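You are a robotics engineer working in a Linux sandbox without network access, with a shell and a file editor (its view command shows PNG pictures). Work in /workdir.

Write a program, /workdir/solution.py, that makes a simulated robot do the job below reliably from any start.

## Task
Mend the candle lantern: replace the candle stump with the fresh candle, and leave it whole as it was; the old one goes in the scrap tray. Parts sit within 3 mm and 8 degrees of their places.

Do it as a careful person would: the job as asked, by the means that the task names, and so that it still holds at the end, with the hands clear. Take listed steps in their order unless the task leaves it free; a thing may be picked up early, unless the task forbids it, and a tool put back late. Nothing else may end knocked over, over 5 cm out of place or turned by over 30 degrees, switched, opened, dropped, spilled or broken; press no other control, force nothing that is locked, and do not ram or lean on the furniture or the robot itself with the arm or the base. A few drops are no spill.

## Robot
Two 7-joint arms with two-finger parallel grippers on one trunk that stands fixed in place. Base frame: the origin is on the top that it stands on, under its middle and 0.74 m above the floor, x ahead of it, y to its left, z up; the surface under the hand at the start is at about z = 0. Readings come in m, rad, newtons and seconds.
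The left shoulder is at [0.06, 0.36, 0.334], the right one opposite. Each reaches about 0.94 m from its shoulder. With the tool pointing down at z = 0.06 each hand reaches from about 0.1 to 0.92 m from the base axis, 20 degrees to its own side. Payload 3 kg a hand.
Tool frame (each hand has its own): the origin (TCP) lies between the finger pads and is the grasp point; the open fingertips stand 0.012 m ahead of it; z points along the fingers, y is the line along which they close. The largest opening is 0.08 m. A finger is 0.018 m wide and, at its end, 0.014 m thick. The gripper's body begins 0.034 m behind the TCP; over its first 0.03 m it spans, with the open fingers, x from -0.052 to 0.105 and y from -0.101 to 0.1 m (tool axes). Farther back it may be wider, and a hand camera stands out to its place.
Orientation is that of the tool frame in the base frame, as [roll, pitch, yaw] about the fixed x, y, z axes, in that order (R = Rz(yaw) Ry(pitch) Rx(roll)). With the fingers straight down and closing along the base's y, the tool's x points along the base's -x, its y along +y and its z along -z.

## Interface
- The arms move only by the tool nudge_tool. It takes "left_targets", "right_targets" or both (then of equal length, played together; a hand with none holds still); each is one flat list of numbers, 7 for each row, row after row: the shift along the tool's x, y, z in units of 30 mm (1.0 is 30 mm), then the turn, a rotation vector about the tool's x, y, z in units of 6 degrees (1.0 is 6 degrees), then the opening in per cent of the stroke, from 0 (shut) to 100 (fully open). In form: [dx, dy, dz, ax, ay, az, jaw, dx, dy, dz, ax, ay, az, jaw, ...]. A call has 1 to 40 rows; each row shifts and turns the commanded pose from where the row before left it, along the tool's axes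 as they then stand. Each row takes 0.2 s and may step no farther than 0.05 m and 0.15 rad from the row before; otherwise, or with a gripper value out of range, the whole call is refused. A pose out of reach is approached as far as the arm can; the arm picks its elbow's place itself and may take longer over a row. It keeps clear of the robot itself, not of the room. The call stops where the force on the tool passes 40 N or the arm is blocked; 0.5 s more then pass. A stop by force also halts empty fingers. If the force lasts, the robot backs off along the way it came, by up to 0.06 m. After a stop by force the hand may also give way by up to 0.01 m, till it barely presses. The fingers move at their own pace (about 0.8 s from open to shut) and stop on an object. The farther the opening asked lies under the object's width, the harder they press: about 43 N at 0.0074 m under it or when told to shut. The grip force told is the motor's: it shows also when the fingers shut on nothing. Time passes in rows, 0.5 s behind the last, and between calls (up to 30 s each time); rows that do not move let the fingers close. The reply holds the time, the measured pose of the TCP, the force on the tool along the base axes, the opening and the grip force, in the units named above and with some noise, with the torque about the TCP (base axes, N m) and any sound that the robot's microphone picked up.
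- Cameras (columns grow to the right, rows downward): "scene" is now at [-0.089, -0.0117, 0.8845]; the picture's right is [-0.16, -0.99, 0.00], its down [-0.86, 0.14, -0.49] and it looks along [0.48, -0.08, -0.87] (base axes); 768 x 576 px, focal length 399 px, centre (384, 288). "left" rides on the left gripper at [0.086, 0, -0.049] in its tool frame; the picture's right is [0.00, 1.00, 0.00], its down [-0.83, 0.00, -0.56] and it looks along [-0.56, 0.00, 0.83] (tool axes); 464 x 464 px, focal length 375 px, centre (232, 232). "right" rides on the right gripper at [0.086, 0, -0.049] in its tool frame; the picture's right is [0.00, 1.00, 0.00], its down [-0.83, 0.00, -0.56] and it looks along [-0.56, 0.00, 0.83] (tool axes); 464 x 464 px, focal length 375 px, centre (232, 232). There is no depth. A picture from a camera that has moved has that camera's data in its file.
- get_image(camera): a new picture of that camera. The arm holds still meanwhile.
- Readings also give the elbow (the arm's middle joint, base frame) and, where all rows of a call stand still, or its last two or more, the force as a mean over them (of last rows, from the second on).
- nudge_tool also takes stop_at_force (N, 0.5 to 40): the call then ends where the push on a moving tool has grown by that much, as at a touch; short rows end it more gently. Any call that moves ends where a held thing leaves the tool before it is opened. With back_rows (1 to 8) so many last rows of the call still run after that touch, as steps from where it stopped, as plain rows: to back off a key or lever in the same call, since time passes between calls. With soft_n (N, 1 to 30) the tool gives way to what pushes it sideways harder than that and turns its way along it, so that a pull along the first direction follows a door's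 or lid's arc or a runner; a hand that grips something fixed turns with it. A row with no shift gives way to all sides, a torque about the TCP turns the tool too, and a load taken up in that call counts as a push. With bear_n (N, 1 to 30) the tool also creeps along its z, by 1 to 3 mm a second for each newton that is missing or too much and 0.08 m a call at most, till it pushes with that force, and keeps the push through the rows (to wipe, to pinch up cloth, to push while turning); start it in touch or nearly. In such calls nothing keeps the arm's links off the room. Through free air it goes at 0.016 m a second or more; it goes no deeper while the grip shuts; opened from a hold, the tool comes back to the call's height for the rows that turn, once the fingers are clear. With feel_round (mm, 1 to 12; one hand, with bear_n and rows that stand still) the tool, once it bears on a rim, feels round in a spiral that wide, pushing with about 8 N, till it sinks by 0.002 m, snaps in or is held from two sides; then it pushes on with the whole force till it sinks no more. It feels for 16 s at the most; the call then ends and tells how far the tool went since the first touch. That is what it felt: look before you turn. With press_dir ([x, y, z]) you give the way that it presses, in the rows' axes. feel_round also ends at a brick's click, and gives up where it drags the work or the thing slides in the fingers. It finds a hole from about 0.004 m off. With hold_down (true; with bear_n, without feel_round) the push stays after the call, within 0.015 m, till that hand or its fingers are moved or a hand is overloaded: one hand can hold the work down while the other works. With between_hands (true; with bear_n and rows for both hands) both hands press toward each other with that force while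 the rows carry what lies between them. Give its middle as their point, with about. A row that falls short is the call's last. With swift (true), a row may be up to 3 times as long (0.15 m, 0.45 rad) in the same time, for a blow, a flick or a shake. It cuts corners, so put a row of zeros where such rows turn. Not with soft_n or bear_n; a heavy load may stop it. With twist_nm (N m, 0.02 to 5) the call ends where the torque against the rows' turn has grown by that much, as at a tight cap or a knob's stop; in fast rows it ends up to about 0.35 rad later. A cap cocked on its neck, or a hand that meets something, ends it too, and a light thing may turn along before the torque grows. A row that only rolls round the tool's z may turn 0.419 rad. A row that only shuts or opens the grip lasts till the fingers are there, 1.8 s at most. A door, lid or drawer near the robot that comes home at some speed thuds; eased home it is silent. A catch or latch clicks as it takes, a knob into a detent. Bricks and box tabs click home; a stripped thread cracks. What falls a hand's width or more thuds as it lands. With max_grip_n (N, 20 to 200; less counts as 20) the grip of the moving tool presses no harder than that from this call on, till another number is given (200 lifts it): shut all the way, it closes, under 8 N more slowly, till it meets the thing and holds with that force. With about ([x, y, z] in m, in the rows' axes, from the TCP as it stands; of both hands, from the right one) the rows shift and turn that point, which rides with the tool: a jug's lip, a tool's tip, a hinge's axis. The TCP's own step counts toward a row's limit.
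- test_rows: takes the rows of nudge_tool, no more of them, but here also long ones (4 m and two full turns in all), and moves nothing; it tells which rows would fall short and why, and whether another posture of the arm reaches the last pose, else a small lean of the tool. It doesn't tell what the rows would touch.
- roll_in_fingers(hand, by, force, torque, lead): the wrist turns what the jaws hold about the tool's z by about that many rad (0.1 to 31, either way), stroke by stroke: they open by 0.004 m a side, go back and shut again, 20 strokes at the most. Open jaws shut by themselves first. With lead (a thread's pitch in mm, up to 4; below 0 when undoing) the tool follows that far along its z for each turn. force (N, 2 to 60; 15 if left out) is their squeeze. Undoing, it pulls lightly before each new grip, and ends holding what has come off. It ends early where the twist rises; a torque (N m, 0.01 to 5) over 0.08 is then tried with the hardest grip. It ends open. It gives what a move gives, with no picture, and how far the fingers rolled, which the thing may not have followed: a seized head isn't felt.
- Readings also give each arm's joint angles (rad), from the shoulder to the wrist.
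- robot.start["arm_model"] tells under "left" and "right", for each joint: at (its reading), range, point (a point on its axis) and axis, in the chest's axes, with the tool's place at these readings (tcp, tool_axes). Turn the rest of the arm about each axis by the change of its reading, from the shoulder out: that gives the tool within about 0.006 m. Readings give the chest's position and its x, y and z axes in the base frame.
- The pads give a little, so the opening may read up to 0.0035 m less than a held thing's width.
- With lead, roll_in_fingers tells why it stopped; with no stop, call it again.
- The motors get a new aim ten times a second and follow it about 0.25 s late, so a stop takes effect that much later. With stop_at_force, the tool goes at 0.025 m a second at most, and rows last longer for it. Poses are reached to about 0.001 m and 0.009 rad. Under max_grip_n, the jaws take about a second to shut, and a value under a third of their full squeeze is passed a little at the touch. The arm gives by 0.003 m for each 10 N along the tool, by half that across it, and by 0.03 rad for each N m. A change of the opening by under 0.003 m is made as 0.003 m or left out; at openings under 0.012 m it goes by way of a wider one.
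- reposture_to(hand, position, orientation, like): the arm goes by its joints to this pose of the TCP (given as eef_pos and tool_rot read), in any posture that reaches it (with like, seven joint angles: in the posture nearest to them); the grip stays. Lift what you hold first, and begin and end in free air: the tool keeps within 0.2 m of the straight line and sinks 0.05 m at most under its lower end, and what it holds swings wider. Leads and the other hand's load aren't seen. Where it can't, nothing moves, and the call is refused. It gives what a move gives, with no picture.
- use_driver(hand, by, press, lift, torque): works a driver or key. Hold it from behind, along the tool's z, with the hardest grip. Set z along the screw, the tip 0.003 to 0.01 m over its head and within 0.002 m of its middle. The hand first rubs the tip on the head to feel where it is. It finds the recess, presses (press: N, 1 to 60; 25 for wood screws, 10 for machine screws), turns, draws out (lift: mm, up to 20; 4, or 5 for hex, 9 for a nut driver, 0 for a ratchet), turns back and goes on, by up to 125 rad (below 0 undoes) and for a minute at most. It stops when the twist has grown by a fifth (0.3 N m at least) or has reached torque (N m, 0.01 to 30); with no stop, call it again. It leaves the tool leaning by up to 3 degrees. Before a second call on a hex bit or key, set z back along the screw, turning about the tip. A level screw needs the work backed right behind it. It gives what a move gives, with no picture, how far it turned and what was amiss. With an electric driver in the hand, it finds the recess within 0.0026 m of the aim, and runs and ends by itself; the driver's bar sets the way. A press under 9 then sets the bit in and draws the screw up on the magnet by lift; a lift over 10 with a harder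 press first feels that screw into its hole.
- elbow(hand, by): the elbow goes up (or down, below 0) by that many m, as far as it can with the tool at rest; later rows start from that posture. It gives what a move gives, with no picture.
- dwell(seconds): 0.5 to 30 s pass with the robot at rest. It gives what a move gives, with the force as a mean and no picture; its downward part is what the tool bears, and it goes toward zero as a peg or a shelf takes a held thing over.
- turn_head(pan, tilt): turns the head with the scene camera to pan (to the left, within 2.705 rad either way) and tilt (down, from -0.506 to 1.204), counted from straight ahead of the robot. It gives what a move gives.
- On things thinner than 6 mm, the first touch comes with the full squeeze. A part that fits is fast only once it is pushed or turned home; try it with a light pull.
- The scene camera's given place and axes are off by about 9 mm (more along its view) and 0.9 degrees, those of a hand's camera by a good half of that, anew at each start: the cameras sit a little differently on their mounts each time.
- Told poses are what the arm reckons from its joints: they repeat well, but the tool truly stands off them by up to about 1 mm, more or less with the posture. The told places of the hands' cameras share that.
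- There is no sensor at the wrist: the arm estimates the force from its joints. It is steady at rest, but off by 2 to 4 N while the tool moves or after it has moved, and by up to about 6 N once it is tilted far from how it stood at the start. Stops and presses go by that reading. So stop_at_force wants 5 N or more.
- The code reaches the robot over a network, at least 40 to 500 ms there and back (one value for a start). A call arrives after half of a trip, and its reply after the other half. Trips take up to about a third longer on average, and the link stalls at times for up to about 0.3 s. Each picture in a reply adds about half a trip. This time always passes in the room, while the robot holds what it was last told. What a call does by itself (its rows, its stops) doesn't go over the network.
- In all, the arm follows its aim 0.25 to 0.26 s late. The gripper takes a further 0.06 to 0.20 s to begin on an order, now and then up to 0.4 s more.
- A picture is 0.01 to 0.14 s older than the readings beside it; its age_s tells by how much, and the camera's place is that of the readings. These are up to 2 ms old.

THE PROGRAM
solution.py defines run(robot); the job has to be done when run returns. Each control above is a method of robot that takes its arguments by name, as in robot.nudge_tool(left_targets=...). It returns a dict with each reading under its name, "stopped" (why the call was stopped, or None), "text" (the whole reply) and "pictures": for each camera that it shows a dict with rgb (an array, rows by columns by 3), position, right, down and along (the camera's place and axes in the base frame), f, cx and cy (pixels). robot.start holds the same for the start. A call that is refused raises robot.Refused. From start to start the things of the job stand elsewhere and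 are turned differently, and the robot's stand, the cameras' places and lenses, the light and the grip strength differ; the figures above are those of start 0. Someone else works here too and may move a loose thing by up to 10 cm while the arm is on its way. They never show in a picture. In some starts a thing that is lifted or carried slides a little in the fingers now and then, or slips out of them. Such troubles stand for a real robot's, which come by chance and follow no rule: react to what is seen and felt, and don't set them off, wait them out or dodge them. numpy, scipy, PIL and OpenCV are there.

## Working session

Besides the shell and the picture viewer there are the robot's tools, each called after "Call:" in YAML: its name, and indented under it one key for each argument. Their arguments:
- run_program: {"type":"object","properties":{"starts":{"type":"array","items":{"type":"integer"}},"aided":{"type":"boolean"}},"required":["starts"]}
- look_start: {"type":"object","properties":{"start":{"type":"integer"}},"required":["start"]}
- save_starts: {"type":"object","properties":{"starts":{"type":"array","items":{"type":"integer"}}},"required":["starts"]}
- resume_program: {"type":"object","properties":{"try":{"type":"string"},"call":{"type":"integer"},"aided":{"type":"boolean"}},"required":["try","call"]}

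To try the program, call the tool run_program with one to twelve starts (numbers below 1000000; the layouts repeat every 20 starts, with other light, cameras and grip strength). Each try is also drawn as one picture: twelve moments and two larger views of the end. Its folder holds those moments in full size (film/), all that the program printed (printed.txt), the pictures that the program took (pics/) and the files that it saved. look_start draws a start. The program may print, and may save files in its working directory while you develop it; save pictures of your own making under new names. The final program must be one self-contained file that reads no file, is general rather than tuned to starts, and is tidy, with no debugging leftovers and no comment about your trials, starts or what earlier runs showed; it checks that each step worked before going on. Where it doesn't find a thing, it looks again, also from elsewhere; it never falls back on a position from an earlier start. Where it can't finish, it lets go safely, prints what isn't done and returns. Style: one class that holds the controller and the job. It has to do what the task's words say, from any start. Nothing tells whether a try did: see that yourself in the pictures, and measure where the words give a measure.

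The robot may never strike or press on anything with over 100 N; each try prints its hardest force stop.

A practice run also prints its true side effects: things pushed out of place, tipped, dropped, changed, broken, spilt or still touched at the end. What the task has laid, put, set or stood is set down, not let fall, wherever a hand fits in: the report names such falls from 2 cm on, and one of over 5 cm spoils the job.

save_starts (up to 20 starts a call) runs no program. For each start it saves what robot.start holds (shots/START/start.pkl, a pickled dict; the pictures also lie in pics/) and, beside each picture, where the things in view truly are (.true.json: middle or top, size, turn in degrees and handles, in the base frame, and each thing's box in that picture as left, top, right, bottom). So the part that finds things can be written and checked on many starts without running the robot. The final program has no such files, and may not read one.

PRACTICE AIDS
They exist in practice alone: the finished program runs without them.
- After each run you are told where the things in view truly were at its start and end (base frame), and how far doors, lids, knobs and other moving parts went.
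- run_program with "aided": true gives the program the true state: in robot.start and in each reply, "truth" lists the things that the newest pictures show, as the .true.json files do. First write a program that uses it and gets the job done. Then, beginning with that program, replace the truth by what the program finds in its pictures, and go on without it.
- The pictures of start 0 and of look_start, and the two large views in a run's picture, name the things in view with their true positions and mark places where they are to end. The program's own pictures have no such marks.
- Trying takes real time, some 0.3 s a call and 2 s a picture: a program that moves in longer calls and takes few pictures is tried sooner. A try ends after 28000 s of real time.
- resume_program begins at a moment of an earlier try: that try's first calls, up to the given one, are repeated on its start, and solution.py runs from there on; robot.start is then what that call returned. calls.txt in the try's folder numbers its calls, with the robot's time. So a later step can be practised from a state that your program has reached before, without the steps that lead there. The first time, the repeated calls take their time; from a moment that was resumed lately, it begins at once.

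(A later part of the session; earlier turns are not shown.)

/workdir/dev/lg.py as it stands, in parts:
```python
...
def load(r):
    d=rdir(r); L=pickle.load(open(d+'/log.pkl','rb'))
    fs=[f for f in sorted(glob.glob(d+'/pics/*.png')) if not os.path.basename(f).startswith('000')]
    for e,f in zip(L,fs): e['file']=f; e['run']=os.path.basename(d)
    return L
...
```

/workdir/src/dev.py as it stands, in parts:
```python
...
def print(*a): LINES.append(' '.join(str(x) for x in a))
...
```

```bash
cd /workdir && for s in 200 201 204 208 210 213; do echo "#### $s"; grep -v "mount\|survey\|calibrate" runs/034_start$s/dev.txt | awk '/== chimney/{exit} {print}' | cut -c1-210 | head -70; done
```

```text
#### 200
   chaos [('cap', 'table', 0.1, 1.2290464350899808), ('cap', '', 0, 0.2)]
== cap -> table call 8 t=26.4 real 38
   [25] ['look_round', 'find'] spot foot True  [0.7] err [-0.6 -0.4 -0.5] yaw 43.0 tilt 0.0/0 z=0.333
   [25] ['look_round', 'find'] spot cap True  [0.9] err [-0.7 -0.4  0. ] yaw 43.0 tilt 0.0/0 z=0.333
   [28] ['close_on', 'pick'] spot cap True  [0.94] err [-0.4 -0.   0. ] yaw 43.0 tilt 0.0/0 z=0.285
   [31] ['close_on', 'pick'] spot cap True  [0.93] err [-0.7 -0.4  0. ] yaw 43.0 tilt 0.0/0 z=0.231
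   [36] held cap [0.93, 0.93, 0.93, 0.93, 0.19] d=[0. 0. 0.] err [ 0.  -0.2  0.5] yaw 42.9 tilt 0.4/0 gap 0.0151
   [36] picked  cap left gap 0.0151 [ -0.6   0.  -48.2] q [ 0.2 -0.5  0.9  2.6  0.5  1.  -0.6]
   [38] !!! TRUE SLIDE cap [ -1.7   0.1 -22.8] -> [ -0.8   0.1 -22.2] yaw 30 tilt 0 0 hand [465.9 505.9 100.7] gap 0.0151
   [38] CHAOS drop ('cap', 'table', 0.1, 1.2290464350899808) [465.9 505.9 100.7]
   [39] !!! TRUE SLIDE cap [ -0.8   0.1 -22.2] -> [105.4   1.   59.5] yaw 73 tilt 0 60 hand [465.8 506.  100.4] gap 0.0798
Bringing the cap to the table: the cap slipped out of the fingers.
   [44] ['look_round', 'find'] spot cap True LYING 130 [0.0, 0.88, 73, 57] err [ 0.4 -0.6 -0.7] yaw -43.6 tilt 0.0/130 z=0.320
   [45] !!! TRUE MOVE cap [531. 442.  21.] -> [437. 396.  21.] yaw 31 tilt 130 130 hand [536.3 435.3 103.9] gap 0.0798
   [47] ['close_on', 'pick'] spot cap True LYING 130 [0.0, 25, 39, 27] err [-0.3 -0.4 -0.7] yaw 29.0 tilt 0.0/130 z=0.104
Bringing the cap to the table: the cap has moved by 0.113 m.
   [50] ['look_round', 'find'] spot cap True LYING 130 [0.87, 66, 68, 68] err [-0.6 -0.6 -0.7] yaw 27.0 tilt 0.0/130 z=0.319
   [53] ['close_on', 'pick'] spot cap True LYING 130 [0.94, 0.94, 158, 156] err [-0.2 -0.4 -0.7] yaw 29.5 tilt 0.0/130 z=0.104
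   [56] ['close_on', 'pick'] spot cap True LYING 130 [0.7, 0.85, 173, 148] err [-0.7 -0.5 -0.7] yaw 26.8 tilt 0.0/130 z=0.029
   [61] held cap [0.89, 0.89, 0.89, 0.15, 0.12] d=[0. 0. 0.] err [ 0.  -0.3 -0.7] yaw 26.8 tilt 0.0/130 gap 0.0567
   [61] picked  cap left gap 0.0567 [ -0.2   0.  -29.5] q [-0.4  0.2  0.2  2.8 -0.3  0.2 -0.5]
   [63] held cap [0.89, 0.89, 0.89, 0.14, 0.12] d=[0. 0. 0.] err [-0.2 -0.1 -1. ] yaw 26.7 tilt 0.1/130 gap 0.0567
   [65] touch -0.2 cap err [  0.3  -0.2 -24.9] yaw 26.7 tilt 0.1/130 at [442.5 528.   29.5] xy off [0.8 0.3]
   [67] !!! TRUE MOVE cap [445. 536.  21.] -> [447. 536.  21.] yaw -4 tilt 130 129 hand [442.5 528.2  73.2] gap 0.0718
   [70] ['look_round', 'find'] spot cap True LYING 130 [0.75, 70, 70, 56] err [-0.3  0.4 -0.7] yaw -40.9 tilt 0.0/129 z=0.320
   [70] TIP cap left 130 [0.4 0.5] (np.float64(0.42375148350321673), np.float64(0.4102016638140716), np.float64(-1.7356163912100318))
   [73] ['close_on', 'tip_up'] spot cap True LYING 130 [0.75, 0.75, 190, 0.33] err [-0.4  0.5 -0.7] yaw -44.1 tilt 0.0/129 z=0.104
   [76] ['close_on', 'tip_up'] spot cap True LYING 130 [0.85, 0.85, 211, 147] err [-0.4  0.7 -0.7] yaw -43.4 tilt 0.0/129 z=0.030
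   [81] !!! TRUE MOVE cap [447. 536.  21.] -> [446. 537.  69.] yaw -95 tilt 129 32 hand [447.6 529.1  60.3] gap 0.0569
   [82] t=198.0 STOP stopped in row 9 (left hand): the arm was blocked (forearm on something outside); the comm z 0.0476 gap 0.0569
   [82] NOTE the left forearm leant on something, up to 47 N 
   [82] !!! TRUE MOVE cap [446. 537.  69.] -> [447. 539.  57.] yaw 0 tilt 32 31 hand [447.9 530.9  47.6] gap 0.0569
   [83] NOTE the left forearm leant on something, up to 5 N 
   [83] !!! TRUE MOVE cap [447. 539.  57.] -> [446. 511.  26.] yaw -18 tilt 31 0 hand [447.9 530.7  47.7] gap 0.0798
   [84] !!! TRUE MOVE candle [362. 239.  32.] -> [361. 225.  32.] yaw -5 tilt 0 0 hand [458.2 479.9 130.2] gap 0.0798
   [86] ['look_round', 'find'] spot cap True  [0.14, 66, 67, 68] err [ 0.6 -1.8  0. ] yaw -20.4 tilt 0.0/0 z=0.322
Stopped: enough.
Not done: the chimney to the table, the stump to the tray, the candle to the foot, the chimney to the foot, the cap to the foot.
END calls 88 pics 22 t 210.8 real 126
#### 201
   chaos [('cap', 'table', 0.1, 1.2822928670076352), ('cap', '', 0, 0.2)]
== cap -> table call 8 t=26.9 real 38
   [24] ['look_round', 'find'] spot foot True  [0.59, 0.89, 0.45, 0.12, 0.13, 0.59, 84, 84] err [ 1.  -1.3 -0.5] yaw -29.0 tilt 0.0/0 z=0.333
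   [24] ['look_round', 'find'] spot cap True  [0.89] err [ 0.6 -1.1  0. ] yaw -29.0 tilt 0.0/0 z=0.333
   [27] ['close_on', 'pick'] spot cap True  [0.86] err [ 1. -1.  0.] yaw -29.0 tilt 0.0/0 z=0.284
   [30] ['close_on', 'pick'] spot cap True  [0.91] err [ 1.  -0.7  0. ] yaw -29.0 tilt 0.0/0 z=0.232
   [35] held cap [0.91, 0.91, 0.91, 0.91, 0.2] d=[0. 0. 0.] err [ 0.3 -0.8  0.1] yaw -29.0 tilt 0.0/0 gap 0.0151
   [35] picked  cap left gap 0.0151 [ -0.3   0.  -48.5] q [ 0.3 -0.1  0.6  2.4  0.1  0.9 -1. ]
   [37] !!! TRUE SLIDE cap [ -0.4  -0.4 -21.9] -> [ -1.   -0.1 -22.3] yaw -28 tilt 0 0 hand [480.2 331.2 100.4] gap 0.0151
   [37] CHAOS drop ('cap', 'table', 0.1, 1.2822928670076352) [480.2 331.2 100.4]
   [38] !!! TRUE SLIDE cap [ -1.   -0.1 -22.3] -> [ 53.1   3.2 -81.3] yaw 22 tilt 0 73 hand [480.1 331.1 100.1] gap 0.0797
Bringing the cap to the table: the cap slipped out of the fingers.
   [43] ['look_round', 'find'] spot cap True  [0.87, 69, 71, 71] err [ 1.7 -0.5 -0. ] yaw -32.5 tilt 0.0/0 z=0.320
   [46] ['close_on', 'pick'] spot cap True  [0.87, 153, 111, 0.45] err [ 1.  0. -0.] yaw -32.5 tilt 0.0/0 z=0.101
   [49] ['close_on', 'pick'] spot cap True  [0.96, 232, 0.38, 0.32] err [ 1.1 -0.3 -0. ] yaw -32.5 tilt 0.0/0 z=0.049
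   [56] held cap [0.91, 0.91, 0.91, 0.23, 0.19] d=[0. 0. 0.] err [ 0.7 -0.  -0.3] yaw -32.5 tilt 0.0/0 gap 0.0151
   [56] picked  cap left gap 0.0151 [  0.3   0.  -48.8] q [ 0.3  0.3 -0.3  2.5  0.3  0.4 -0.9]
   [58] held cap [0.9, 0.9, 0.9, 0.22, 0.19] d=[0. 0. 0.] err [ 0.4 -0.5 -0.3] yaw -32.5 tilt 0.5/0 gap 0.0151
   [60] touch -0.1 cap err [ -0.1  -0.7 -24.1] yaw -32.5 tilt 0.5/0 at [515.7 377.4  48.8] xy off [0.1 0. ]
   [65] ['look_round', 'find'] spot cap True  [0.87] err [ 1.5 -1.2  0. ] yaw -32.5 tilt 0.0/0 z=0.320
#### 204
   chaos [('cap', 'table', 0.1, 1.2750330099713383), ('cap', '', 0, 0.2)]
== cap -> table call 9 t=32.5 real 40
   [27] ['look_round', 'find'] spot foot True  [0.66] err [-0.8  0.  -0.5] yaw 42.0 tilt 0.0/0 z=0.334
   [27] ['look_round', 'find'] spot cap True  [0.87] err [-0.7  0.4  0. ] yaw 42.0 tilt 0.0/0 z=0.334
   [30] ['close_on', 'pick'] spot cap True  [0.88] err [-0.1 -0.1  0. ] yaw 42.0 tilt 0.0/0 z=0.285
   [33] ['close_on', 'pick'] spot cap True  [0.94] err [-0.3 -0.4  0. ] yaw 42.0 tilt 0.0/0 z=0.232
   [39] held cap [0.93, 0.93, 0.93, 0.93, 0.17] d=[0. 0. 0.] err [-0.4 -1.2 -0.1] yaw 42.0 tilt 0.0/0 gap 0.0152
   [39] picked  cap left gap 0.0152 [  0.2   0.  -48.8] q [ 0.9  0.1  0.1  2.1 -0.   0.9 -0.8]
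   [41] !!! TRUE SLIDE cap [ -0.1  -0.6 -22.7] -> [ -0.3  -0.6 -22.1] yaw 19 tilt 0 0 hand [462.1 434.4  99.2] gap 0.0152
   [41] CHAOS drop ('cap', 'table', 0.1, 1.2750330099713383) [462.1 434.4  99.2]
   [42] !!! TRUE SLIDE cap [ -0.3  -0.6 -22.1] -> [ 93.4 -10.7  39.5] yaw 40 tilt 0 58 hand [462.2 434.5  98.5] gap 0.0799
   [43] !!! TRUE SLIDE cap [ 93.4 -10.7  39.5] -> [ 91.3 -22.9  32.7] yaw 37 tilt 58 57 hand [462.2 434.5  98.5] gap 0.0799
Bringing the cap to the table: the cap slipped out of the fingers.
   [48] ['look_round', 'find'] spot cap True LYING 130 [0.0, 63, 72, 63] err [-0.   1.3 -0.7] yaw -23.4 tilt 0.0/130 z=0.319
   [51] ['close_on', 'pick'] spot cap True LYING 130 [0.94, 0.94, 164, 163] err [ 0.2  1.  -0.7] yaw -22.6 tilt 0.0/130 z=0.104
   [54] ['close_on', 'pick'] spot cap True LYING 130 [0.95, 0.95, 176, 175] err [-0.2  1.2 -0.7] yaw -19.9 tilt 0.0/130 z=0.030
   [60] held cap [0.9, 0.9, 0.9, 0.11, 0.11] d=[0. 0. 0.] err [ 0.3  0.6 -1. ] yaw -19.9 tilt 0.0/130 gap 0.0565
   [60] picked  cap left gap 0.0565 [ -0.3   0.  -30.2] q [-0.4  0.2  0.2  2.8 -0.3  0.1  0.7]
   [66] touch 0.0 cap err [-172.8 -609.1  -24.7] yaw 34.2 tilt 0.3/130 at [ 250.3 -216.    30.2] xy off [ 1.3 -0.7]
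   [68] CHAOS laid [ 250.3 -216. ] 4.655320716851415
Bringing the cap to the table: laid.
   [75] ['look_round', 'find'] spot cap True LYING 130 [0.83, 67, 69, 68] err [-1.6  1.2 -0.7] yaw 17.4 tilt 0.0/129 z=0.320
   [79] ['close_on', 'pick'] spot cap True LYING 130 [0.94, 0.94, 164, 163] err [-1.   0.2 -0.7] yaw 16.5 tilt 0.0/129 z=0.104
   [82] ['close_on', 'pick'] spot cap True LYING 130 [0.94, 136, 174, 173] err [-1.5 -0.3 -0.7] yaw 13.4 tilt 0.0/129 z=0.029
   [87] held cap [0.9, 0.9, 0.9, 0.13, 0.12] d=[0. 0. 0.] err [-0.6 -0.7 -0.9] yaw 13.4 tilt 0.0/130 gap 0.0572
   [87] picked  cap left gap 0.0572 [  0.4   0.  -29.6] q [ 1.1  0.5  0.2  2.  -0.1  0.7 -0.1]
   [91] held cap [0.9, 0.9, 0.9, 0.1, 0.11] d=[0. 0. 0.] err [ 1.4  0.2 -0.6] yaw 12.9 tilt 0.2/129 gap 0.0572
   [93] touch -0.4 cap err [  1.7   0.1 -25.1] yaw 12.9 tilt 0.1/129 at [470.2 463.5  29.6] xy off [ 0.4 -0.3]
   [98] ['look_round', 'find'] spot cap True LYING 130 [0.76, 65, 70, 62] err [-1.2  1.4 -0.7] yaw 21.4 tilt 0.0/129 z=0.320
   [98] TIP cap left 130 [0.5 0.5] (np.float64(0.42298858110182236), np.float64(0.2504568335562394), np.float64(-1.9544071896454818))
   [101] ['close_on', 'tip_up'] spot cap True LYING 130 [0.73, 0.72, 195, 0.35] err [-0.   0.7 -0.7] yaw 17.0 tilt 0.0/129 z=0.104
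   [104] ['close_on', 'tip_up'] spot cap True LYING 130 [0.86, 0.86, 218, 145] err [-0.1  0.7 -0.7] yaw 17.4 tilt 0.0/129 z=0.029
   [107] !!! TRUE MOVE cap [472. 471.  21.] -> [470. 472.  68.] yaw -150 tilt 130 31 hand [469.1 464.6  58.9] gap 0.0565
   [108] !!! TRUE MOVE cap [470. 472.  68.] -> [472. 471.  49.] yaw 0 tilt 31 31 hand [470.1 463.7  40.3] gap 0.0565
   [109] !!! TRUE MOVE cap [472. 471.  49.] -> [464. 445.  26.] yaw 3 tilt 31 0 hand [470.1 463.7  40.4] gap 0.0796
   [113] ['look_round', 'find'] spot cap True  [0.14, 68, 68, 68] err [-0.1 -0.3  0. ] yaw -15.6 tilt 0.0/0 z=0.320
Stopped: enough.
Not done: the chimney to the table, the stump to the tray, the candle to the foot, the chimney to the foot, the cap to the foot.
END calls 115 pics 24 t 303.9 real 152
#### 208
   chaos [('cap', 'table', 0.1, 1.381224241139153)]
== cap -> table call 9 t=31.0 real 36
   [27] ['look_round', 'find'] spot foot True  [0.84] err [ 0.7 -0.4 -0.5] yaw 7.0 tilt 0.0/0 z=0.333
   [27] ['look_round', 'find'] spot cap True  [0.9] err [ 0.3 -0.6  0. ] yaw 7.0 tilt 0.0/0 z=0.333
   [30] ['close_on', 'pick'] spot cap True  [0.92] err [ 0.7 -0.5  0. ] yaw 7.0 tilt 0.0/0 z=0.284
   [33] ['close_on', 'pick'] spot cap True  [0.92] err [ 0.6 -0.2  0. ] yaw 7.0 tilt 0.0/0 z=0.231
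   [41] held cap [0.93, 0.93, 0.93, 0.93, 0.11] d=[0. 0. 0.] err [-0.4 -0.5 -0.1] yaw 7.0 tilt 0.1/0 gap 0.015
   [41] picked  cap right gap 0.015 [ -0.1   0.  -47.9] q [ 1.1  0.5 -0.   1.5  0.   1.1 -1. ]
   [44] !!! TRUE SLIDE cap [ -0.1  -0.4 -21.6] -> [  0.4  -0.2 -21.7] yaw -39 tilt 0 0 hand [ 538.4 -364.4  101.4] gap 0.015
   [44] CHAOS drop ('cap', 'table', 0.1, 1.381224241139153) [ 538.4 -364.4  101.4]
   [45] !!! TRUE SLIDE cap [  0.4  -0.2 -21.7] -> [77.7 -0.9  6.1] yaw -58 tilt 0 98 hand [ 538.5 -364.4  101.2] gap 0.08
   [46] !!! TRUE SLIDE cap [77.7 -0.9  6.1] -> [77.7 -1.9  6.3] yaw 0 tilt 98 101 hand [ 538.5 -364.3  101.2] gap 0.08
Bringing the cap to the table: the cap slipped out of the fingers.
   [51] ['look_round', 'find'] spot cap True  [0.0, 62, 63, 63] err [ 8.2 10.   0. ] yaw 38.8 tilt 0.0/180 z=0.319
   [52] !!! TRUE MOVE cap [ 546. -345.   26.] -> [ 613. -394.   22.] yaw -10 tilt 180 130 hand [ 553.4 -334.8  100.8] gap 0.08
   [53] !!! TRUE MOVE cap [ 613. -394.   22.] -> [ 617. -397.   21.] yaw 0 tilt 130 130 hand [ 553.4 -335.1  102.3] gap 0.08
   [54] ['close_on', 'pick'] spot cap True LYING 130 [0.0, 0.91, 98, 97] err [ 0.5 -0.2 -0.7] yaw 29.1 tilt 0.0/130 z=0.102
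Bringing the cap to the table: the cap has moved by 0.081 m.
   [57] ['look_round', 'find'] spot cap True LYING 130 [0.87, 68, 70, 72] err [ 1.5 -0.6 -0.7] yaw 33.8 tilt 0.0/130 z=0.320
   [60] ['close_on', 'pick'] spot cap True LYING 130 [0.74, 0.75, 202, 0.35] err [ 1.5 -0.6 -0.7] yaw 33.6 tilt 0.0/130 z=0.103
   [63] ['close_on', 'pick'] spot cap True LYING 130 [0.89, 0.89, 194, 0.34] err [ 1.  -0.4 -0.7] yaw 33.5 tilt 0.0/130 z=0.029
   [71] held cap [0.93, 0.93, 0.93, 0.93, 0.07] d=[0. 0. 0.] err [ 0.7 -0.8 -1. ] yaw 33.5 tilt 0.0/130 gap 0.057
   [71] picked  cap right gap 0.057 [  0.1   0.  -29.8] q [-0.2  0.5  0.1  2.2 -0.1  0.4 -2.5]
   [73] held cap [0.93, 0.93, 0.93, 0.93, 0.09] d=[0. 0. 0.] err [ 0.6 -0.9 -0.1] yaw 33.1 tilt 0.4/130 gap 0.057
   [75] touch 0.1 cap err [  0.9  -0.8 -24.6] yaw 32.8 tilt 0.4/130 at [ 592.4 -392.6   29.8] xy off [0.4 0.1]
   [77] !!! TRUE MOVE cap [ 599. -398.   21.] -> [ 603. -398.   21.] yaw 14 tilt 130 130 hand [ 592.1 -392.8   74.4] gap 0.072
   [78] !!! TRUE MOVE cap [ 603. -398.   21.] -> [ 605. -398.   21.] yaw 4 tilt 130 130 hand [ 591.7 -393.   123.8] gap 0.08
   [80] ['look_round', 'find'] spot cap True LYING 130 [0.8, 78, 0.33, 0.77, 0.77, 0.37, 0.78, 78, 0.42, 0.36, 0.39, 0.28] err [ 0.7 -1.6 -0.7] yaw -17.3 tilt 0.0/130 z=0.320
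   [80] TIP cap right 130 [ 0.6 -0.4] (np.float64(0.5475751398578935), np.float64(-0.05847374861009026), np.float64(-1.5024510732509762))
   [83] ['close_on', 'tip_up'] spot cap True LYING 130 [0.76, 0.76, 200, 0.35] err [ 0.3 -1.3 -0.7] yaw -17.1 tilt 0.0/130 z=0.104
   [86] ['close_on', 'tip_up'] spot cap True LYING 130 [0.87, 0.87, 196, 0.46] err [ 0.2 -1.  -0.7] yaw -17.7 tilt 0.0/130 z=0.030
   [90] !!! TRUE MOVE cap [ 605. -398.   21.] -> [ 606. -400.   68.] yaw 147 tilt 130 32 hand [ 606.9 -391.6   60.1] gap 0.0563
   [91] !!! TRUE MOVE cap [ 606. -400.   68.] -> [ 606. -399.   48.] yaw 0 tilt 32 32 hand [ 607.1 -391.3   40. ] gap 0.0563
   [92] !!! TRUE MOVE cap [ 606. -399.   48.] -> [ 610. -366.   26.] yaw 4 tilt 32 0 hand [ 607.1 -391.3   40. ] gap 0.08
   [95] ['look_round', 'find'] spot cap True  [0.18, 65, 66, 66] err [ 1.5 -0.3 -0. ] yaw 10.3 tilt 0.0/0 z=0.320
Stopped: enough.
Not done: the chimney to the table, the stump to the tray, the candle to the foot, the chimney to the foot, the cap to the foot.
END calls 97 pics 22 t 234.2 real 126
#### 210
   chaos [('cap', 'table', 0.1, 1.3576313285483392), ('cap', '', 0, 0.2)]
== cap -> table call 9 t=30.7 real 37
   [29] ['look_round', 'find'] spot foot True  [0.83] err [ 1.2  0.  -0.5] yaw 24.0 tilt 0.0/0 z=0.334
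   [29] ['look_round', 'find'] spot cap True  [0.88] err [0.5 0.3 0. ] yaw 24.0 tilt 0.0/0 z=0.334
   [32] ['close_on', 'pick'] spot cap True  [0.94] err [0.8 0.3 0. ] yaw 24.0 tilt 0.0/0 z=0.285
   [35] ['close_on', 'pick'] spot cap True  [0.96] err [0.6 0.1 0. ] yaw 24.0 tilt 0.0/0 z=0.231
   [40] held cap [0.93, 0.93, 0.93, 0.93, 0.15] d=[0. 0. 0.] err [ 0.3  0.5 -0.1] yaw 24.0 tilt 0.0/0 gap 0.0153
   [40] picked  cap left gap 0.0153 [ -0.1   0.  -48.3] q [ 1.4 -0.1 -0.   2.4 -0.   0.9 -0.8]
   [43] !!! TRUE SLIDE cap [  0.5  -0.1 -22.7] -> [ -0.1   0.1 -22.6] yaw 21 tilt 0 0 hand [511.7 386.6 101.7] gap 0.0153
   [43] CHAOS drop ('cap', 'table', 0.1, 1.3576313285483392) [511.7 386.6 101.7]
   [44] !!! TRUE SLIDE cap [ -0.1   0.1 -22.6] -> [ 91.7 -21.9  43.7] yaw 173 tilt 0 52 hand [511.6 386.7 101.4] gap 0.0796
   [45] !!! TRUE SLIDE cap [ 91.7 -21.9  43.7] -> [ 86.9 -28.2  21.8] yaw 8 tilt 52 52 hand [511.6 386.7 101.4] gap 0.0796
Bringing the cap to the table: the cap slipped out of the fingers.
   [50] ['look_round', 'find'] spot cap True LYING 130 [0.0, 64, 64, 66] err [ 0.3  1.1 -0.7] yaw -33.0 tilt 0.0/130 z=0.320
   [53] ['close_on', 'pick'] spot cap True LYING 130 [0.94, 0.94, 162, 163] err [ 0.3  0.3 -0.7] yaw -41.2 tilt 0.0/130 z=0.104
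   [56] ['close_on', 'pick'] spot cap True LYING 130 [0.91, 0.72, 148, 147] err [-0.1 -0.2 -0.7] yaw -44.0 tilt 0.0/130 z=0.029
   [61] held cap [0.9, 0.9, 0.9, 0.1, 0.12] d=[0. 0. 0.] err [ 0.5  0.1 -0.6] yaw -44.0 tilt 0.0/130 gap 0.0571
   [61] picked  cap left gap 0.0571 [  0.2   0.  -30.4] q [-0.2  0.3  0.2  2.6 -0.2  0.2  0.2]
   [64] touch 0.0 cap err [-210.1 -312.4  -24.7] yaw 41.4 tilt 0.1/130 at [284.1  36.   30.4] xy off [0.3 0.4]
   [66] CHAOS laid [284.1  36. ] 4.649462974963703
Bringing the cap to the table: laid.
   [70] ['look_round', 'find'] spot cap True LYING 48 [0.62, 57, 68, 69] err [-1.3 16.6 12.7] yaw -36.6 tilt 0.0/130 z=0.320
   [73] ['close_on', 'pick'] spot cap True LYING 48 [0.91, 0.92, 160, 160] err [-2.3 15.8 12.7] yaw -24.8 tilt 0.0/130 z=0.104
   [76] ['close_on', 'pick'] spot cap True LYING 48 [0.95, 0.95, 175, 175] err [-2.2 15.2 12.7] yaw -27.6 tilt 0.0/130 z=0.030
   [82] held cap [0.9, 0.9, 0.9, 0.11, 0.11] d=[0. 0. 0.] err [-2.5 15.7 13.1] yaw -27.6 tilt 0.1/130 gap 0.0573
   [82] picked  cap left gap 0.0573 [ -0.2   0.  -30.2] q [ 0.2  0.3  0.6  2.7 -0.7  0.3  0. ]
   [84] held cap [0.9, 0.9, 0.9, 0.1, 0.02] d=[0. 0. 0.] err [-4.9 15.4 12.9] yaw -27.9 tilt 0.1/130 gap 0.0573
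   [86] touch -0.7 cap err [ -4.8  14.7 -11.9] yaw -27.9 tilt 0.2/130 at [504.1 415.8  30.2] xy off [ 1.  -0.5]
   [91] ['look_round', 'find'] spot cap True LYING 130 [0.77, 67, 66, 69] err [-0.3 -0.5 -0.7] yaw -42.5 tilt 0.0/130 z=0.320
   [94] ['close_on', 'pick'] spot cap True LYING 130 [0.88, 0.7, 147, 153] err [ 0.5  0.4 -0.7] yaw -35.3 tilt 0.0/130 z=0.104
   [97] ['close_on', 'pick'] spot cap True LYING 130 [0.95, 0.95, 175, 176] err [ 0.2 -0.3 -0.7] yaw -37.3 tilt 0.0/130 z=0.030
   [103] held cap [0.9, 0.9, 0.9, 0.1, 0.11] d=[0. 0. 0.] err [-0.1 -0.1 -0.6] yaw -37.4 tilt 0.0/130 gap 0.057
   [103] picked  cap left gap 0.057 [  0.2   0.  -29.6] q [-0.7  0.4  0.5  2.5 -0.5  0.3 -1.2]
   [105] held cap [0.9, 0.9, 0.9, 0.12, 0.1] d=[0. 0. 0.] err [-0.4 -0.4 -0.9] yaw -37.4 tilt 0.3/130 gap 0.057
   [107] touch 0.0 cap err [ -0.3  -0.1 -24.7] yaw -36.8 tilt 0.2/130 at [504.1 415.6  29.6] xy off [0.6 0.6]
   [112] ['look_round', 'find'] spot cap True LYING 130 [0.77, 73, 0.4, 0.76, 0.75, 0.48, 0.48, 73, 0.32, 0.41, 0.43, 0.39] err [ 0.4  1.4 -0.7] yaw -21.6 tilt 0.0/129 z=0.321
   [112] TIP cap left 130 [0.5 0.4] (np.float64(0.45461458760165335), np.float64(0.125152590543715), np.float64(-1.741913789253763))
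   [115] ['close_on', 'tip_up'] spot cap True LYING 130 [0.7, 0.71, 194, 0.38] err [ 0.7  0.6 -0.7] yaw -23.6 tilt 0.0/129 z=0.104
   [118] ['close_on', 'tip_up'] spot cap True LYING 130 [0.85, 0.84, 216, 146] err [ 0.5  1.  -0.7] yaw -23.3 tilt 0.0/129 z=0.030
   [123] !!! TRUE MOVE cap [511. 423.  21.] -> [511. 424.  68.] yaw -53 tilt 130 31 hand [510.4 415.9  59.9] gap 0.057
   [124] !!! TRUE MOVE cap [511. 424.  68.] -> [511. 425.  48.] yaw 0 tilt 31 32 hand [510.5 417.   40.5] gap 0.057
   [125] !!! TRUE MOVE cap [511. 425.  48.] -> [508. 393.  26.] yaw 1 tilt 32 0 hand [510.6 417.1  40.5] gap 0.0801
   [128] ['look_round', 'find'] spot cap True  [0.15, 66, 67, 66] err [0.7 0.1 0. ] yaw 28.7 tilt 0.0/0 z=0.320
Stopped: enough.
Not done: the chimney to the table, the stump to the tray, the candle to the foot, the chimney to the foot, the cap to the foot.
END calls 130 pics 29 t 290.4 real 151
#### 213
   chaos [('cap', 'table', 0.1, 1.213857300611305)]
== cap -> table call 9 t=29.3 real 37
   [27] ['look_round', 'find'] spot foot True  [0.63] err [ 1.1 -0.4 -0.5] yaw 3.0 tilt 0.0/0 z=0.332
   [27] ['look_round', 'find'] spot cap True  [0.85] err [ 0.8 -1.   0. ] yaw 3.0 tilt 0.0/0 z=0.332
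   [30] ['close_on', 'pick'] spot cap True  [0.88] err [ 0.8 -0.7  0. ] yaw 3.0 tilt 0.0/0 z=0.285
   [33] ['close_on', 'pick'] spot cap True  [0.89] err [ 0.5 -0.9  0. ] yaw 3.0 tilt 0.0/0 z=0.232
   [38] held cap [0.92, 0.92, 0.92, 0.92, 0.13] d=[0. 0. 0.] err [ 0.3 -0.9  0. ] yaw 3.0 tilt 0.0/0 gap 0.0154
   [38] picked  cap left gap 0.0154 [  0.5   0.  -48.7] q [ 1.  -0.1 -0.   2.4 -0.   0.9 -0.8]
   [40] NOTE left hand out of reach, approached as far as the arm can row 34 (row 34: the arm would meet the robot's body; short by 0.012 m and 0.035 rad)
Bringing the cap to the table: the left hand fell 0.050 m short.
   [41] NOTE left hand out of reach, approached as far as the arm can row 1 (row 1: the arm would meet the robot's body; short by 0.006 m and 0.0 rad)
Bringing the cap to the table: the left hand fell 0.072 m short.
   [42] NOTE left hand out of reach, approached as far as the arm can row 1 (row 1: the arm would meet the robot's body; short by 0.009 m and 0.0 rad)
Bringing the cap to the table: the left hand fell 0.127 m short.
   [43] NOTE left hand out of reach, approached as far as the arm can row 1 (row 1: the arm would meet the robot's body; short by 0.009 m and 0.0 rad)
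Bringing the cap to the table: the left hand fell 0.106 m short.
   [44] NOTE left hand out of reach, approached as far as the arm can row 1 (row 1: the arm would meet the robot's body; short by 0.009 m and 0.0 rad)
Bringing the cap to the table: the left hand fell 0.246 m short.
   [45] NOTE left hand out of reach, approached as far as the arm can row 1 (row 1: the arm would meet the robot's body; short by 0.009 m and 0.0 rad)
Bringing the cap to the table: the left hand fell 0.072 m short.
   [46] NOTE left hand out of reach, approached as far as the arm can row 1 (row 1: the arm would meet the robot's body; short by 0.009 m and 0.0 rad)
Bringing the cap to the table: the left hand fell 0.072 m short.
   [47] NOTE left hand out of reach, approached as far as the arm can row 1 (row 1: the arm would meet the robot's body; short by 0.009 m and 0.0 rad)
Bringing the cap to the table: the left hand fell 0.127 m short.
   [48] NOTE left hand out of reach, approached as far as the arm can row 1 (row 1: the arm would meet the robot's body; short by 0.009 m and 0.0 rad)
Bringing the cap to the table: the left hand fell 0.106 m short.
   [49] NOTE left hand out of reach, approached as far as the arm can row 1 (row 1: the arm would meet the robot's body; short by 0.009 m and 0.0 rad)
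Bringing the cap to the table: the left hand fell 0.072 m short.
   [50] NOTE left hand out of reach, approached as far as the arm can row 1 (row 1: the arm would meet the robot's body; short by 0.009 m and 0.0 rad)
Bringing the cap to the table: the left hand fell 0.072 m short.
   [51] NOTE left hand out of reach, approached as far as the arm can row 1 (row 1: the arm would meet the robot's body; short by 0.009 m and 0.0 rad)
Bringing the cap to the table: the left hand fell 0.072 m short.
   [52] NOTE left hand out of reach, approached as far as the arm can row 1 (row 1: the arm would meet the robot's body; short by 0.009 m and 0.0 rad)
Bringing the cap to the table: the left hand fell 0.072 m short.
   [53] NOTE left hand out of reach, approached as far as the arm can row 1 (row 1: the arm would meet the robot's body; short by 0.009 m and 0.0 rad)
Bringing the cap to the table: the left hand fell 0.072 m short.
   [54] NOTE left hand out of reach, approached as far as the arm can row 1 (row 1: the arm would meet the robot's body; short by 0.009 m and 0.0 rad)
Bringing the cap to the table: the left hand fell 0.072 m short.
   [55] NOTE left hand out of reach, approached as far as the arm can row 1 (row 1: the arm would meet the robot's body; short by 0.009 m and 0.0 rad)
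Bringing the cap to the table: the left hand fell 0.072 m short.
   [56] NOTE left hand out of reach, approached as far as the arm can row 1 (row 1: the arm would meet the robot's body; short by 0.009 m and 0.0 rad)
Bringing the cap to the table: the left hand fell 0.072 m short.
   [57] NOTE left hand out of reach, approached as far as the arm can row 1 (row 1: the arm would meet the robot's body; short by 0.009 m and 0.0 rad)
Bringing the cap to the table: the left hand fell 0.072 m short.
Stopped: couldn't bring the cap to the table.
   [58] NOTE left hand out of reach, approached as far as the arm can row 1 (row 1: the arm would meet the robot's body; short by 0.009 m and 0.0 rad)
While withdrawing: the left hand fell 0.072 m short.
   [59] NOTE left hand out of reach, approached as far as the arm can row 1 (row 1: the arm would meet the robot's body; short by 0.009 m and 0.0 rad)
While withdrawing: the left hand fell 0.072 m short.
   [60] NOTE left hand out of reach, approached as far as the arm can row 1 (row 1: the arm would meet the robot's body; short by 0.009 m and 0.0 rad)
While withdrawing: the left hand fell 0.072 m short.
Not done: the cap to the table, the chimney to the table, the stump to the tray, the candle to the foot, the chimney to the foot, the cap to the foot.
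END calls 60 pics 11 t 120.8 real 69
```

View /workdir/runs/034_start200/film.png

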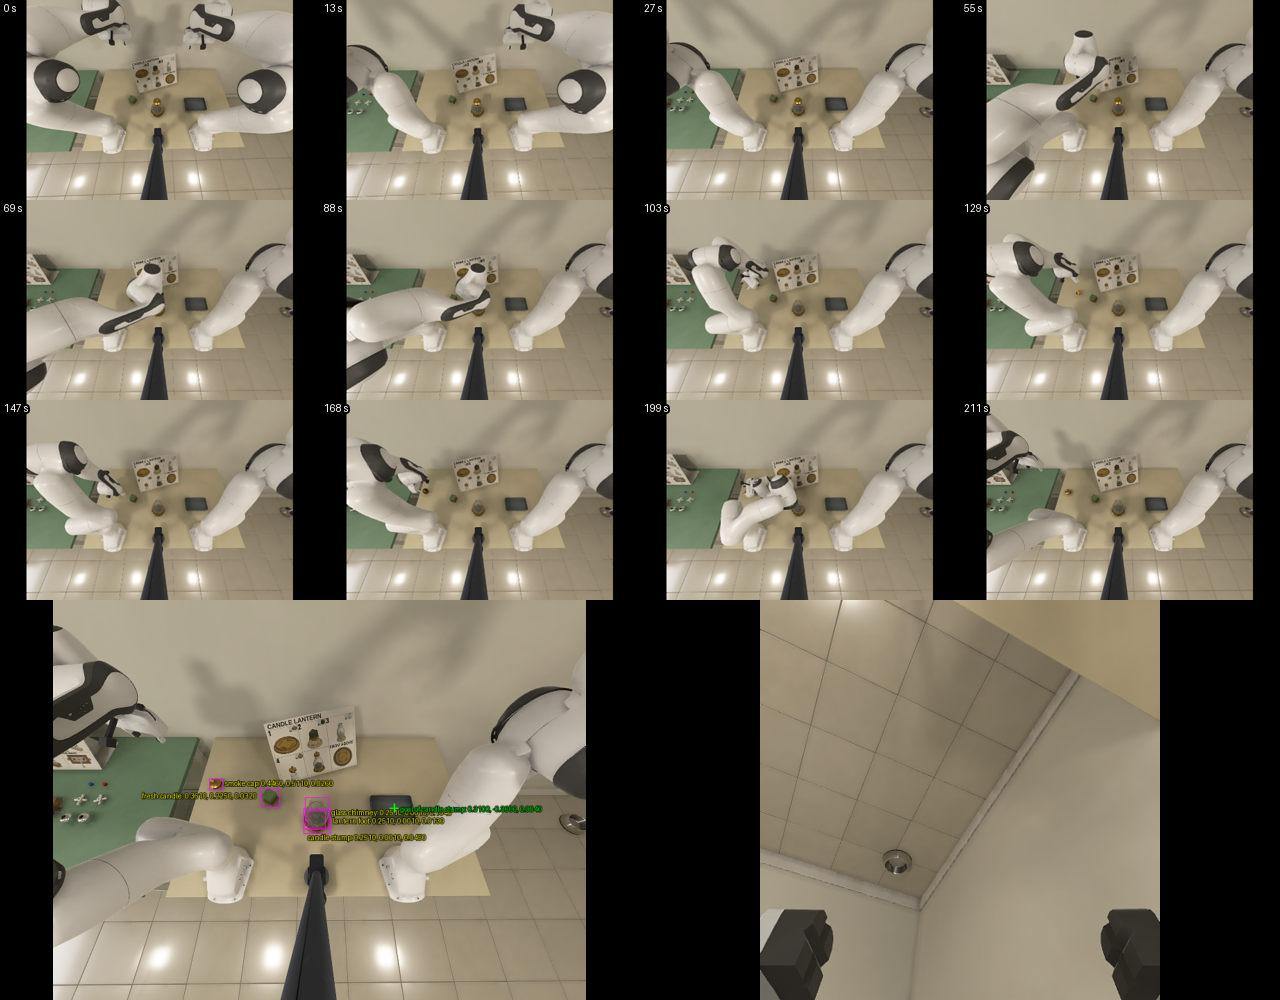

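```bash
cd /workdir && sed -n 76,88p runs/034_start200/calls.txt | cut -c1-260; ls runs/034_start200/film; cat dev/rp.py
```

```text
76 184.5 s get_image
77 187.6 s nudge_tool
78 188.6 s nudge_tool
79 189.4 s nudge_tool
80 191.2 s nudge_tool
81 195.6 s nudge_tool
82 198.0 s nudge_tool
83 199.0 s nudge_tool
84 203.0 s nudge_tool
85 207.5 s nudge_tool
86 207.6 s get_image
87 209.2 s nudge_tool
88 210.8 s nudge_tool
00_0s.png
01_13s.png
02_27s.png
03_55s.png
04_69s.png
05_88s.png
06_103s.png
07_129s.png
08_147s.png
09_168s.png
10_199s.png
11_211s.png
# replay helpers for runs without a log
import sys; sys.path.insert(0,'/workdir/dev')
from lg import *
import json
def mender():
    r=R(); r.start=pickle.load(open('/workdir/shots/0/start.pkl','rb')); r.start=dict(r.start); return LanternMender(r)
def view(m,run,tag,gap=0.08):
    f=f'/workdir/runs/{run}/pics/{tag}'; p=json.load(open(f+'.json')); p['rgb']=cv2.imread(f+'.png')[...,::-1].copy(); cam=tag.split('_')[1]
    if cam!='scene':
        Rc=np.stack([p['right'],p['down'],p['along']],1); Rt=np.stack([[0,1,0],[-.83,0,-.56],[-.56,0,.83]],1); Rt=Rt/np.linalg.norm(Rt,axis=0)
        Rw=Rotation.from_matrix(Rc@Rt.T); m.hand=cam; m.reading=dict(m.reading)
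        m.reading[cam+'_eef_pos']=np.array(p['position'])-Rw.apply([.086,0,-.049]); m.reading[cam+'_tool_rot']=Rw.as_euler('xyz'); m.reading[cam+'_finger_gap']=gap
    v=m.develop(cam,p); v['rgb']=p['rgb']; return v
```

```bash
cd /workdir && cat dev/lg.py | head -40; cat dev/sub.py; python3 - <<'E'
import pickle,json,glob
for s in range(20):
    t=json.load(open(glob.glob(f'/workdir/shots/{s}/pics/*scene.true.json')[0]))
    t=t if isinstance(t,list) else t.get('things',t)
    print(s,[(x['name'][:9],[round(v,2) for v in x.get('centre',x.get('top',x.get('middle')))[:2]]) for x in t if x['name'] in('lantern foot','fresh candle','scrap tray','leaflet')])
E
```

```text
import sys,glob,pickle,cv2,numpy as np,os
sys.path.insert(0,'/workdir/dev')
from mont import mont
exec(open('/workdir/src/_core.py').read())
np.set_printoptions(precision=2, suppress=True, linewidth=200)
NM = {'foot': 'lantern foot', 'candle': 'fresh candle', 'tray': 'scrap tray', 'leaflet': 'leaflet', 'cap': 'smoke cap', 'chimney': 'glass chimney', 'stump': 'candle stump'}
HH = {'foot': .0125, 'candle': .032, 'leaflet': .133, 'cap': .026, 'chimney': .0875, 'stump': .029, 'tray': .004}
def rdir(r): return r if os.path.isdir(str(r)) else glob.glob(f'/workdir/runs/{int(r):03d}_*')[0]
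def load(r):
    d=rdir(r); L=pickle.load(open(d+'/log.pkl','rb'))
    fs=[f for f in sorted(glob.glob(d+'/pics/*.png')) if not os.path.basename(f).startswith('000')]
    for e,f in zip(L,fs): e['file']=f; e['run']=os.path.basename(d)
    return L
def rgb(e): return cv2.imread(e['file'])[...,::-1].copy()
class R: pass
_m=None
def restore(e):
    global _m
    if _m is None:
        r=R(); r.start=e['reading']; _m=LanternMender(r)
    m=_m; m.reading=e['reading']; m.at=dict(e['at']); m.on=dict(e['on']); m.held=e['held']; m.grasp=e['grasp'].copy(); m.mount=dict(e['mount']); m.hand=e['hand']
    p=dict(e['pic']); p['rgb']=rgb(e)
    return m,m.develop(e['cam'],p)
def draw(im,m,v,name,pose,col=(255,0,0)):
    pts,n,c=m.outline(v,name,pose,4)
    for u in m.project(v,apply(pose,pts)):
        if (u>=0).all() and u[0]<im.shape[1]-1 and u[1]<im.shape[0]-1: im[int(u[1]+.5),int(u[0]+.5)]=col
if __name__=='__main__':
    L=load(sys.argv[1]); a=int(sys.argv[2]) if len(sys.argv)>2 else 0; b=int(sys.argv[3]) if len(sys.argv)>3 else 9999
    L=[e for e in L if a<=e['n']<=b and (e['cam']!='scene' or a==b)]
    k=0.75 if len(L)>8 else 1
    mont([cv2.resize(rgb(e),None,fx=k,fy=k,interpolation=cv2.INTER_AREA) for e in L],min(len(L),5 if k<1 else 4),'/tmp/m.png',[f"{e['n']} {e['where'][0]}" for e in L])
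def sub(f,a,b,n=1):
    f='/workdir/src/'+f; s=open(f).read(); assert s.count(a)==n,(f,a,s.count(a)); open(f,'w').write(s.replace(a,b))

def between(f,a,b,new):
    f='/workdir/src/'+f; s=open(f).read(); i=s.index(a); j=s.index(b,i) if b else len(s); open(f,'w').write(s[:i]+new+s[j:])
0 [('lantern f', [0.25, 0.0]), ('fresh can', [0.36, 0.24]), ('scrap tra', [0.31, -0.36]), ('leaflet', [0.6, 0.01])]
1 [('lantern f', [0.35, -0.02]), ('fresh can', [0.19, 0.22]), ('scrap tra', [0.26, -0.31]), ('leaflet', [0.58, -0.13]), ('scrap tra', [0.26, -0.31])]
2 [('lantern f', [0.39, 0.11]), ('fresh can', [0.22, 0.23]), ('scrap tra', [0.31, -0.21]), ('leaflet', [0.61, 0.14])]
3 [('lantern f', [0.21, 0.1]), ('fresh can', [0.34, 0.31]), ('scrap tra', [0.26, -0.26]), ('leaflet', [0.57, 0.1])]
4 [('lantern f', [0.37, -0.11]), ('fresh can', [0.34, 0.09]), ('scrap tra', [0.31, -0.41]), ('leaflet', [0.62, 0.0]), ('scrap tra', [0.31, -0.41])]
5 [('lantern f', [0.29, 0.04]), ('fresh can', [0.27, 0.26]), ('scrap tra', [0.26, -0.26]), ('leaflet', [0.57, -0.05])]
6 [('lantern f', [0.28, 0.0]), ('fresh can', [0.25, 0.22]), ('scrap tra', [0.26, -0.26]), ('leaflet', [0.54, 0.08])]
7 [('lantern f', [0.32, -0.01]), ('fresh can', [0.34, 0.26]), ('scrap tra', [0.31, -0.31]), ('leaflet', [0.56, 0.03])]
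8 [('lantern f', [0.36, 0.27]), ('fresh can', [0.25, 0.11]), ('scrap tra', [0.31, -0.21]), ('leaflet', [0.6, 0.16])]
9 [('lantern f', [0.35, 0.02]), ('fresh can', [0.37, 0.18]), ('scrap tra', [0.31, -0.31]), ('leaflet', [0.58, -0.06])]
10 [('lantern f', [0.18, -0.11]), ('fresh can', [0.32, 0.17]), ('leaflet', [0.52, -0.14]), ('scrap tra', [0.26, -0.41])]
11 [('lantern f', [0.43, 0.06]), ('fresh can', [0.3, 0.19]), ('scrap tra', [0.31, -0.31]), ('leaflet', [0.62, -0.06])]
12 [('lantern f', [0.35, -0.07]), ('fresh can', [0.38, 0.35]), ('scrap tra', [0.31, -0.31])]
13 [('lantern f', [0.31, -0.04]), ('fresh can', [0.19, 0.18]), ('scrap tra', [0.31, -0.36]), ('leaflet', [0.53, 0.08])]
14 [('lantern f', [0.16, -0.0]), ('fresh can', [0.36, 0.27]), ('scrap tra', [0.31, -0.31])]
15 [('lantern f', [0.31, -0.17]), ('fresh can', [0.11, 0.17]), ('leaflet', [0.56, -0.23])]
16 [('lantern f', [0.25, 0.13]), ('fresh can', [0.33, 0.28]), ('scrap tra', [0.31, -0.26]), ('leaflet', [0.61, 0.16])]
17 [('lantern f', [0.33, 0.06]), ('fresh can', [0.45, 0.39]), ('scrap tra', [0.31, -0.26]), ('leaflet', [0.57, -0.07])]
18 [('lantern f', [0.22, 0.27]), ('fresh can', [0.27, 0.01]), ('scrap tra', [0.31, -0.21]), ('leaflet', [0.6, 0.07])]
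19 [('lantern f', [0.31, 0.11]), ('fresh can', [0.34, 0.26]), ('scrap tra', [0.26, -0.26]), ('leaflet', [0.58, 0.06])]
```

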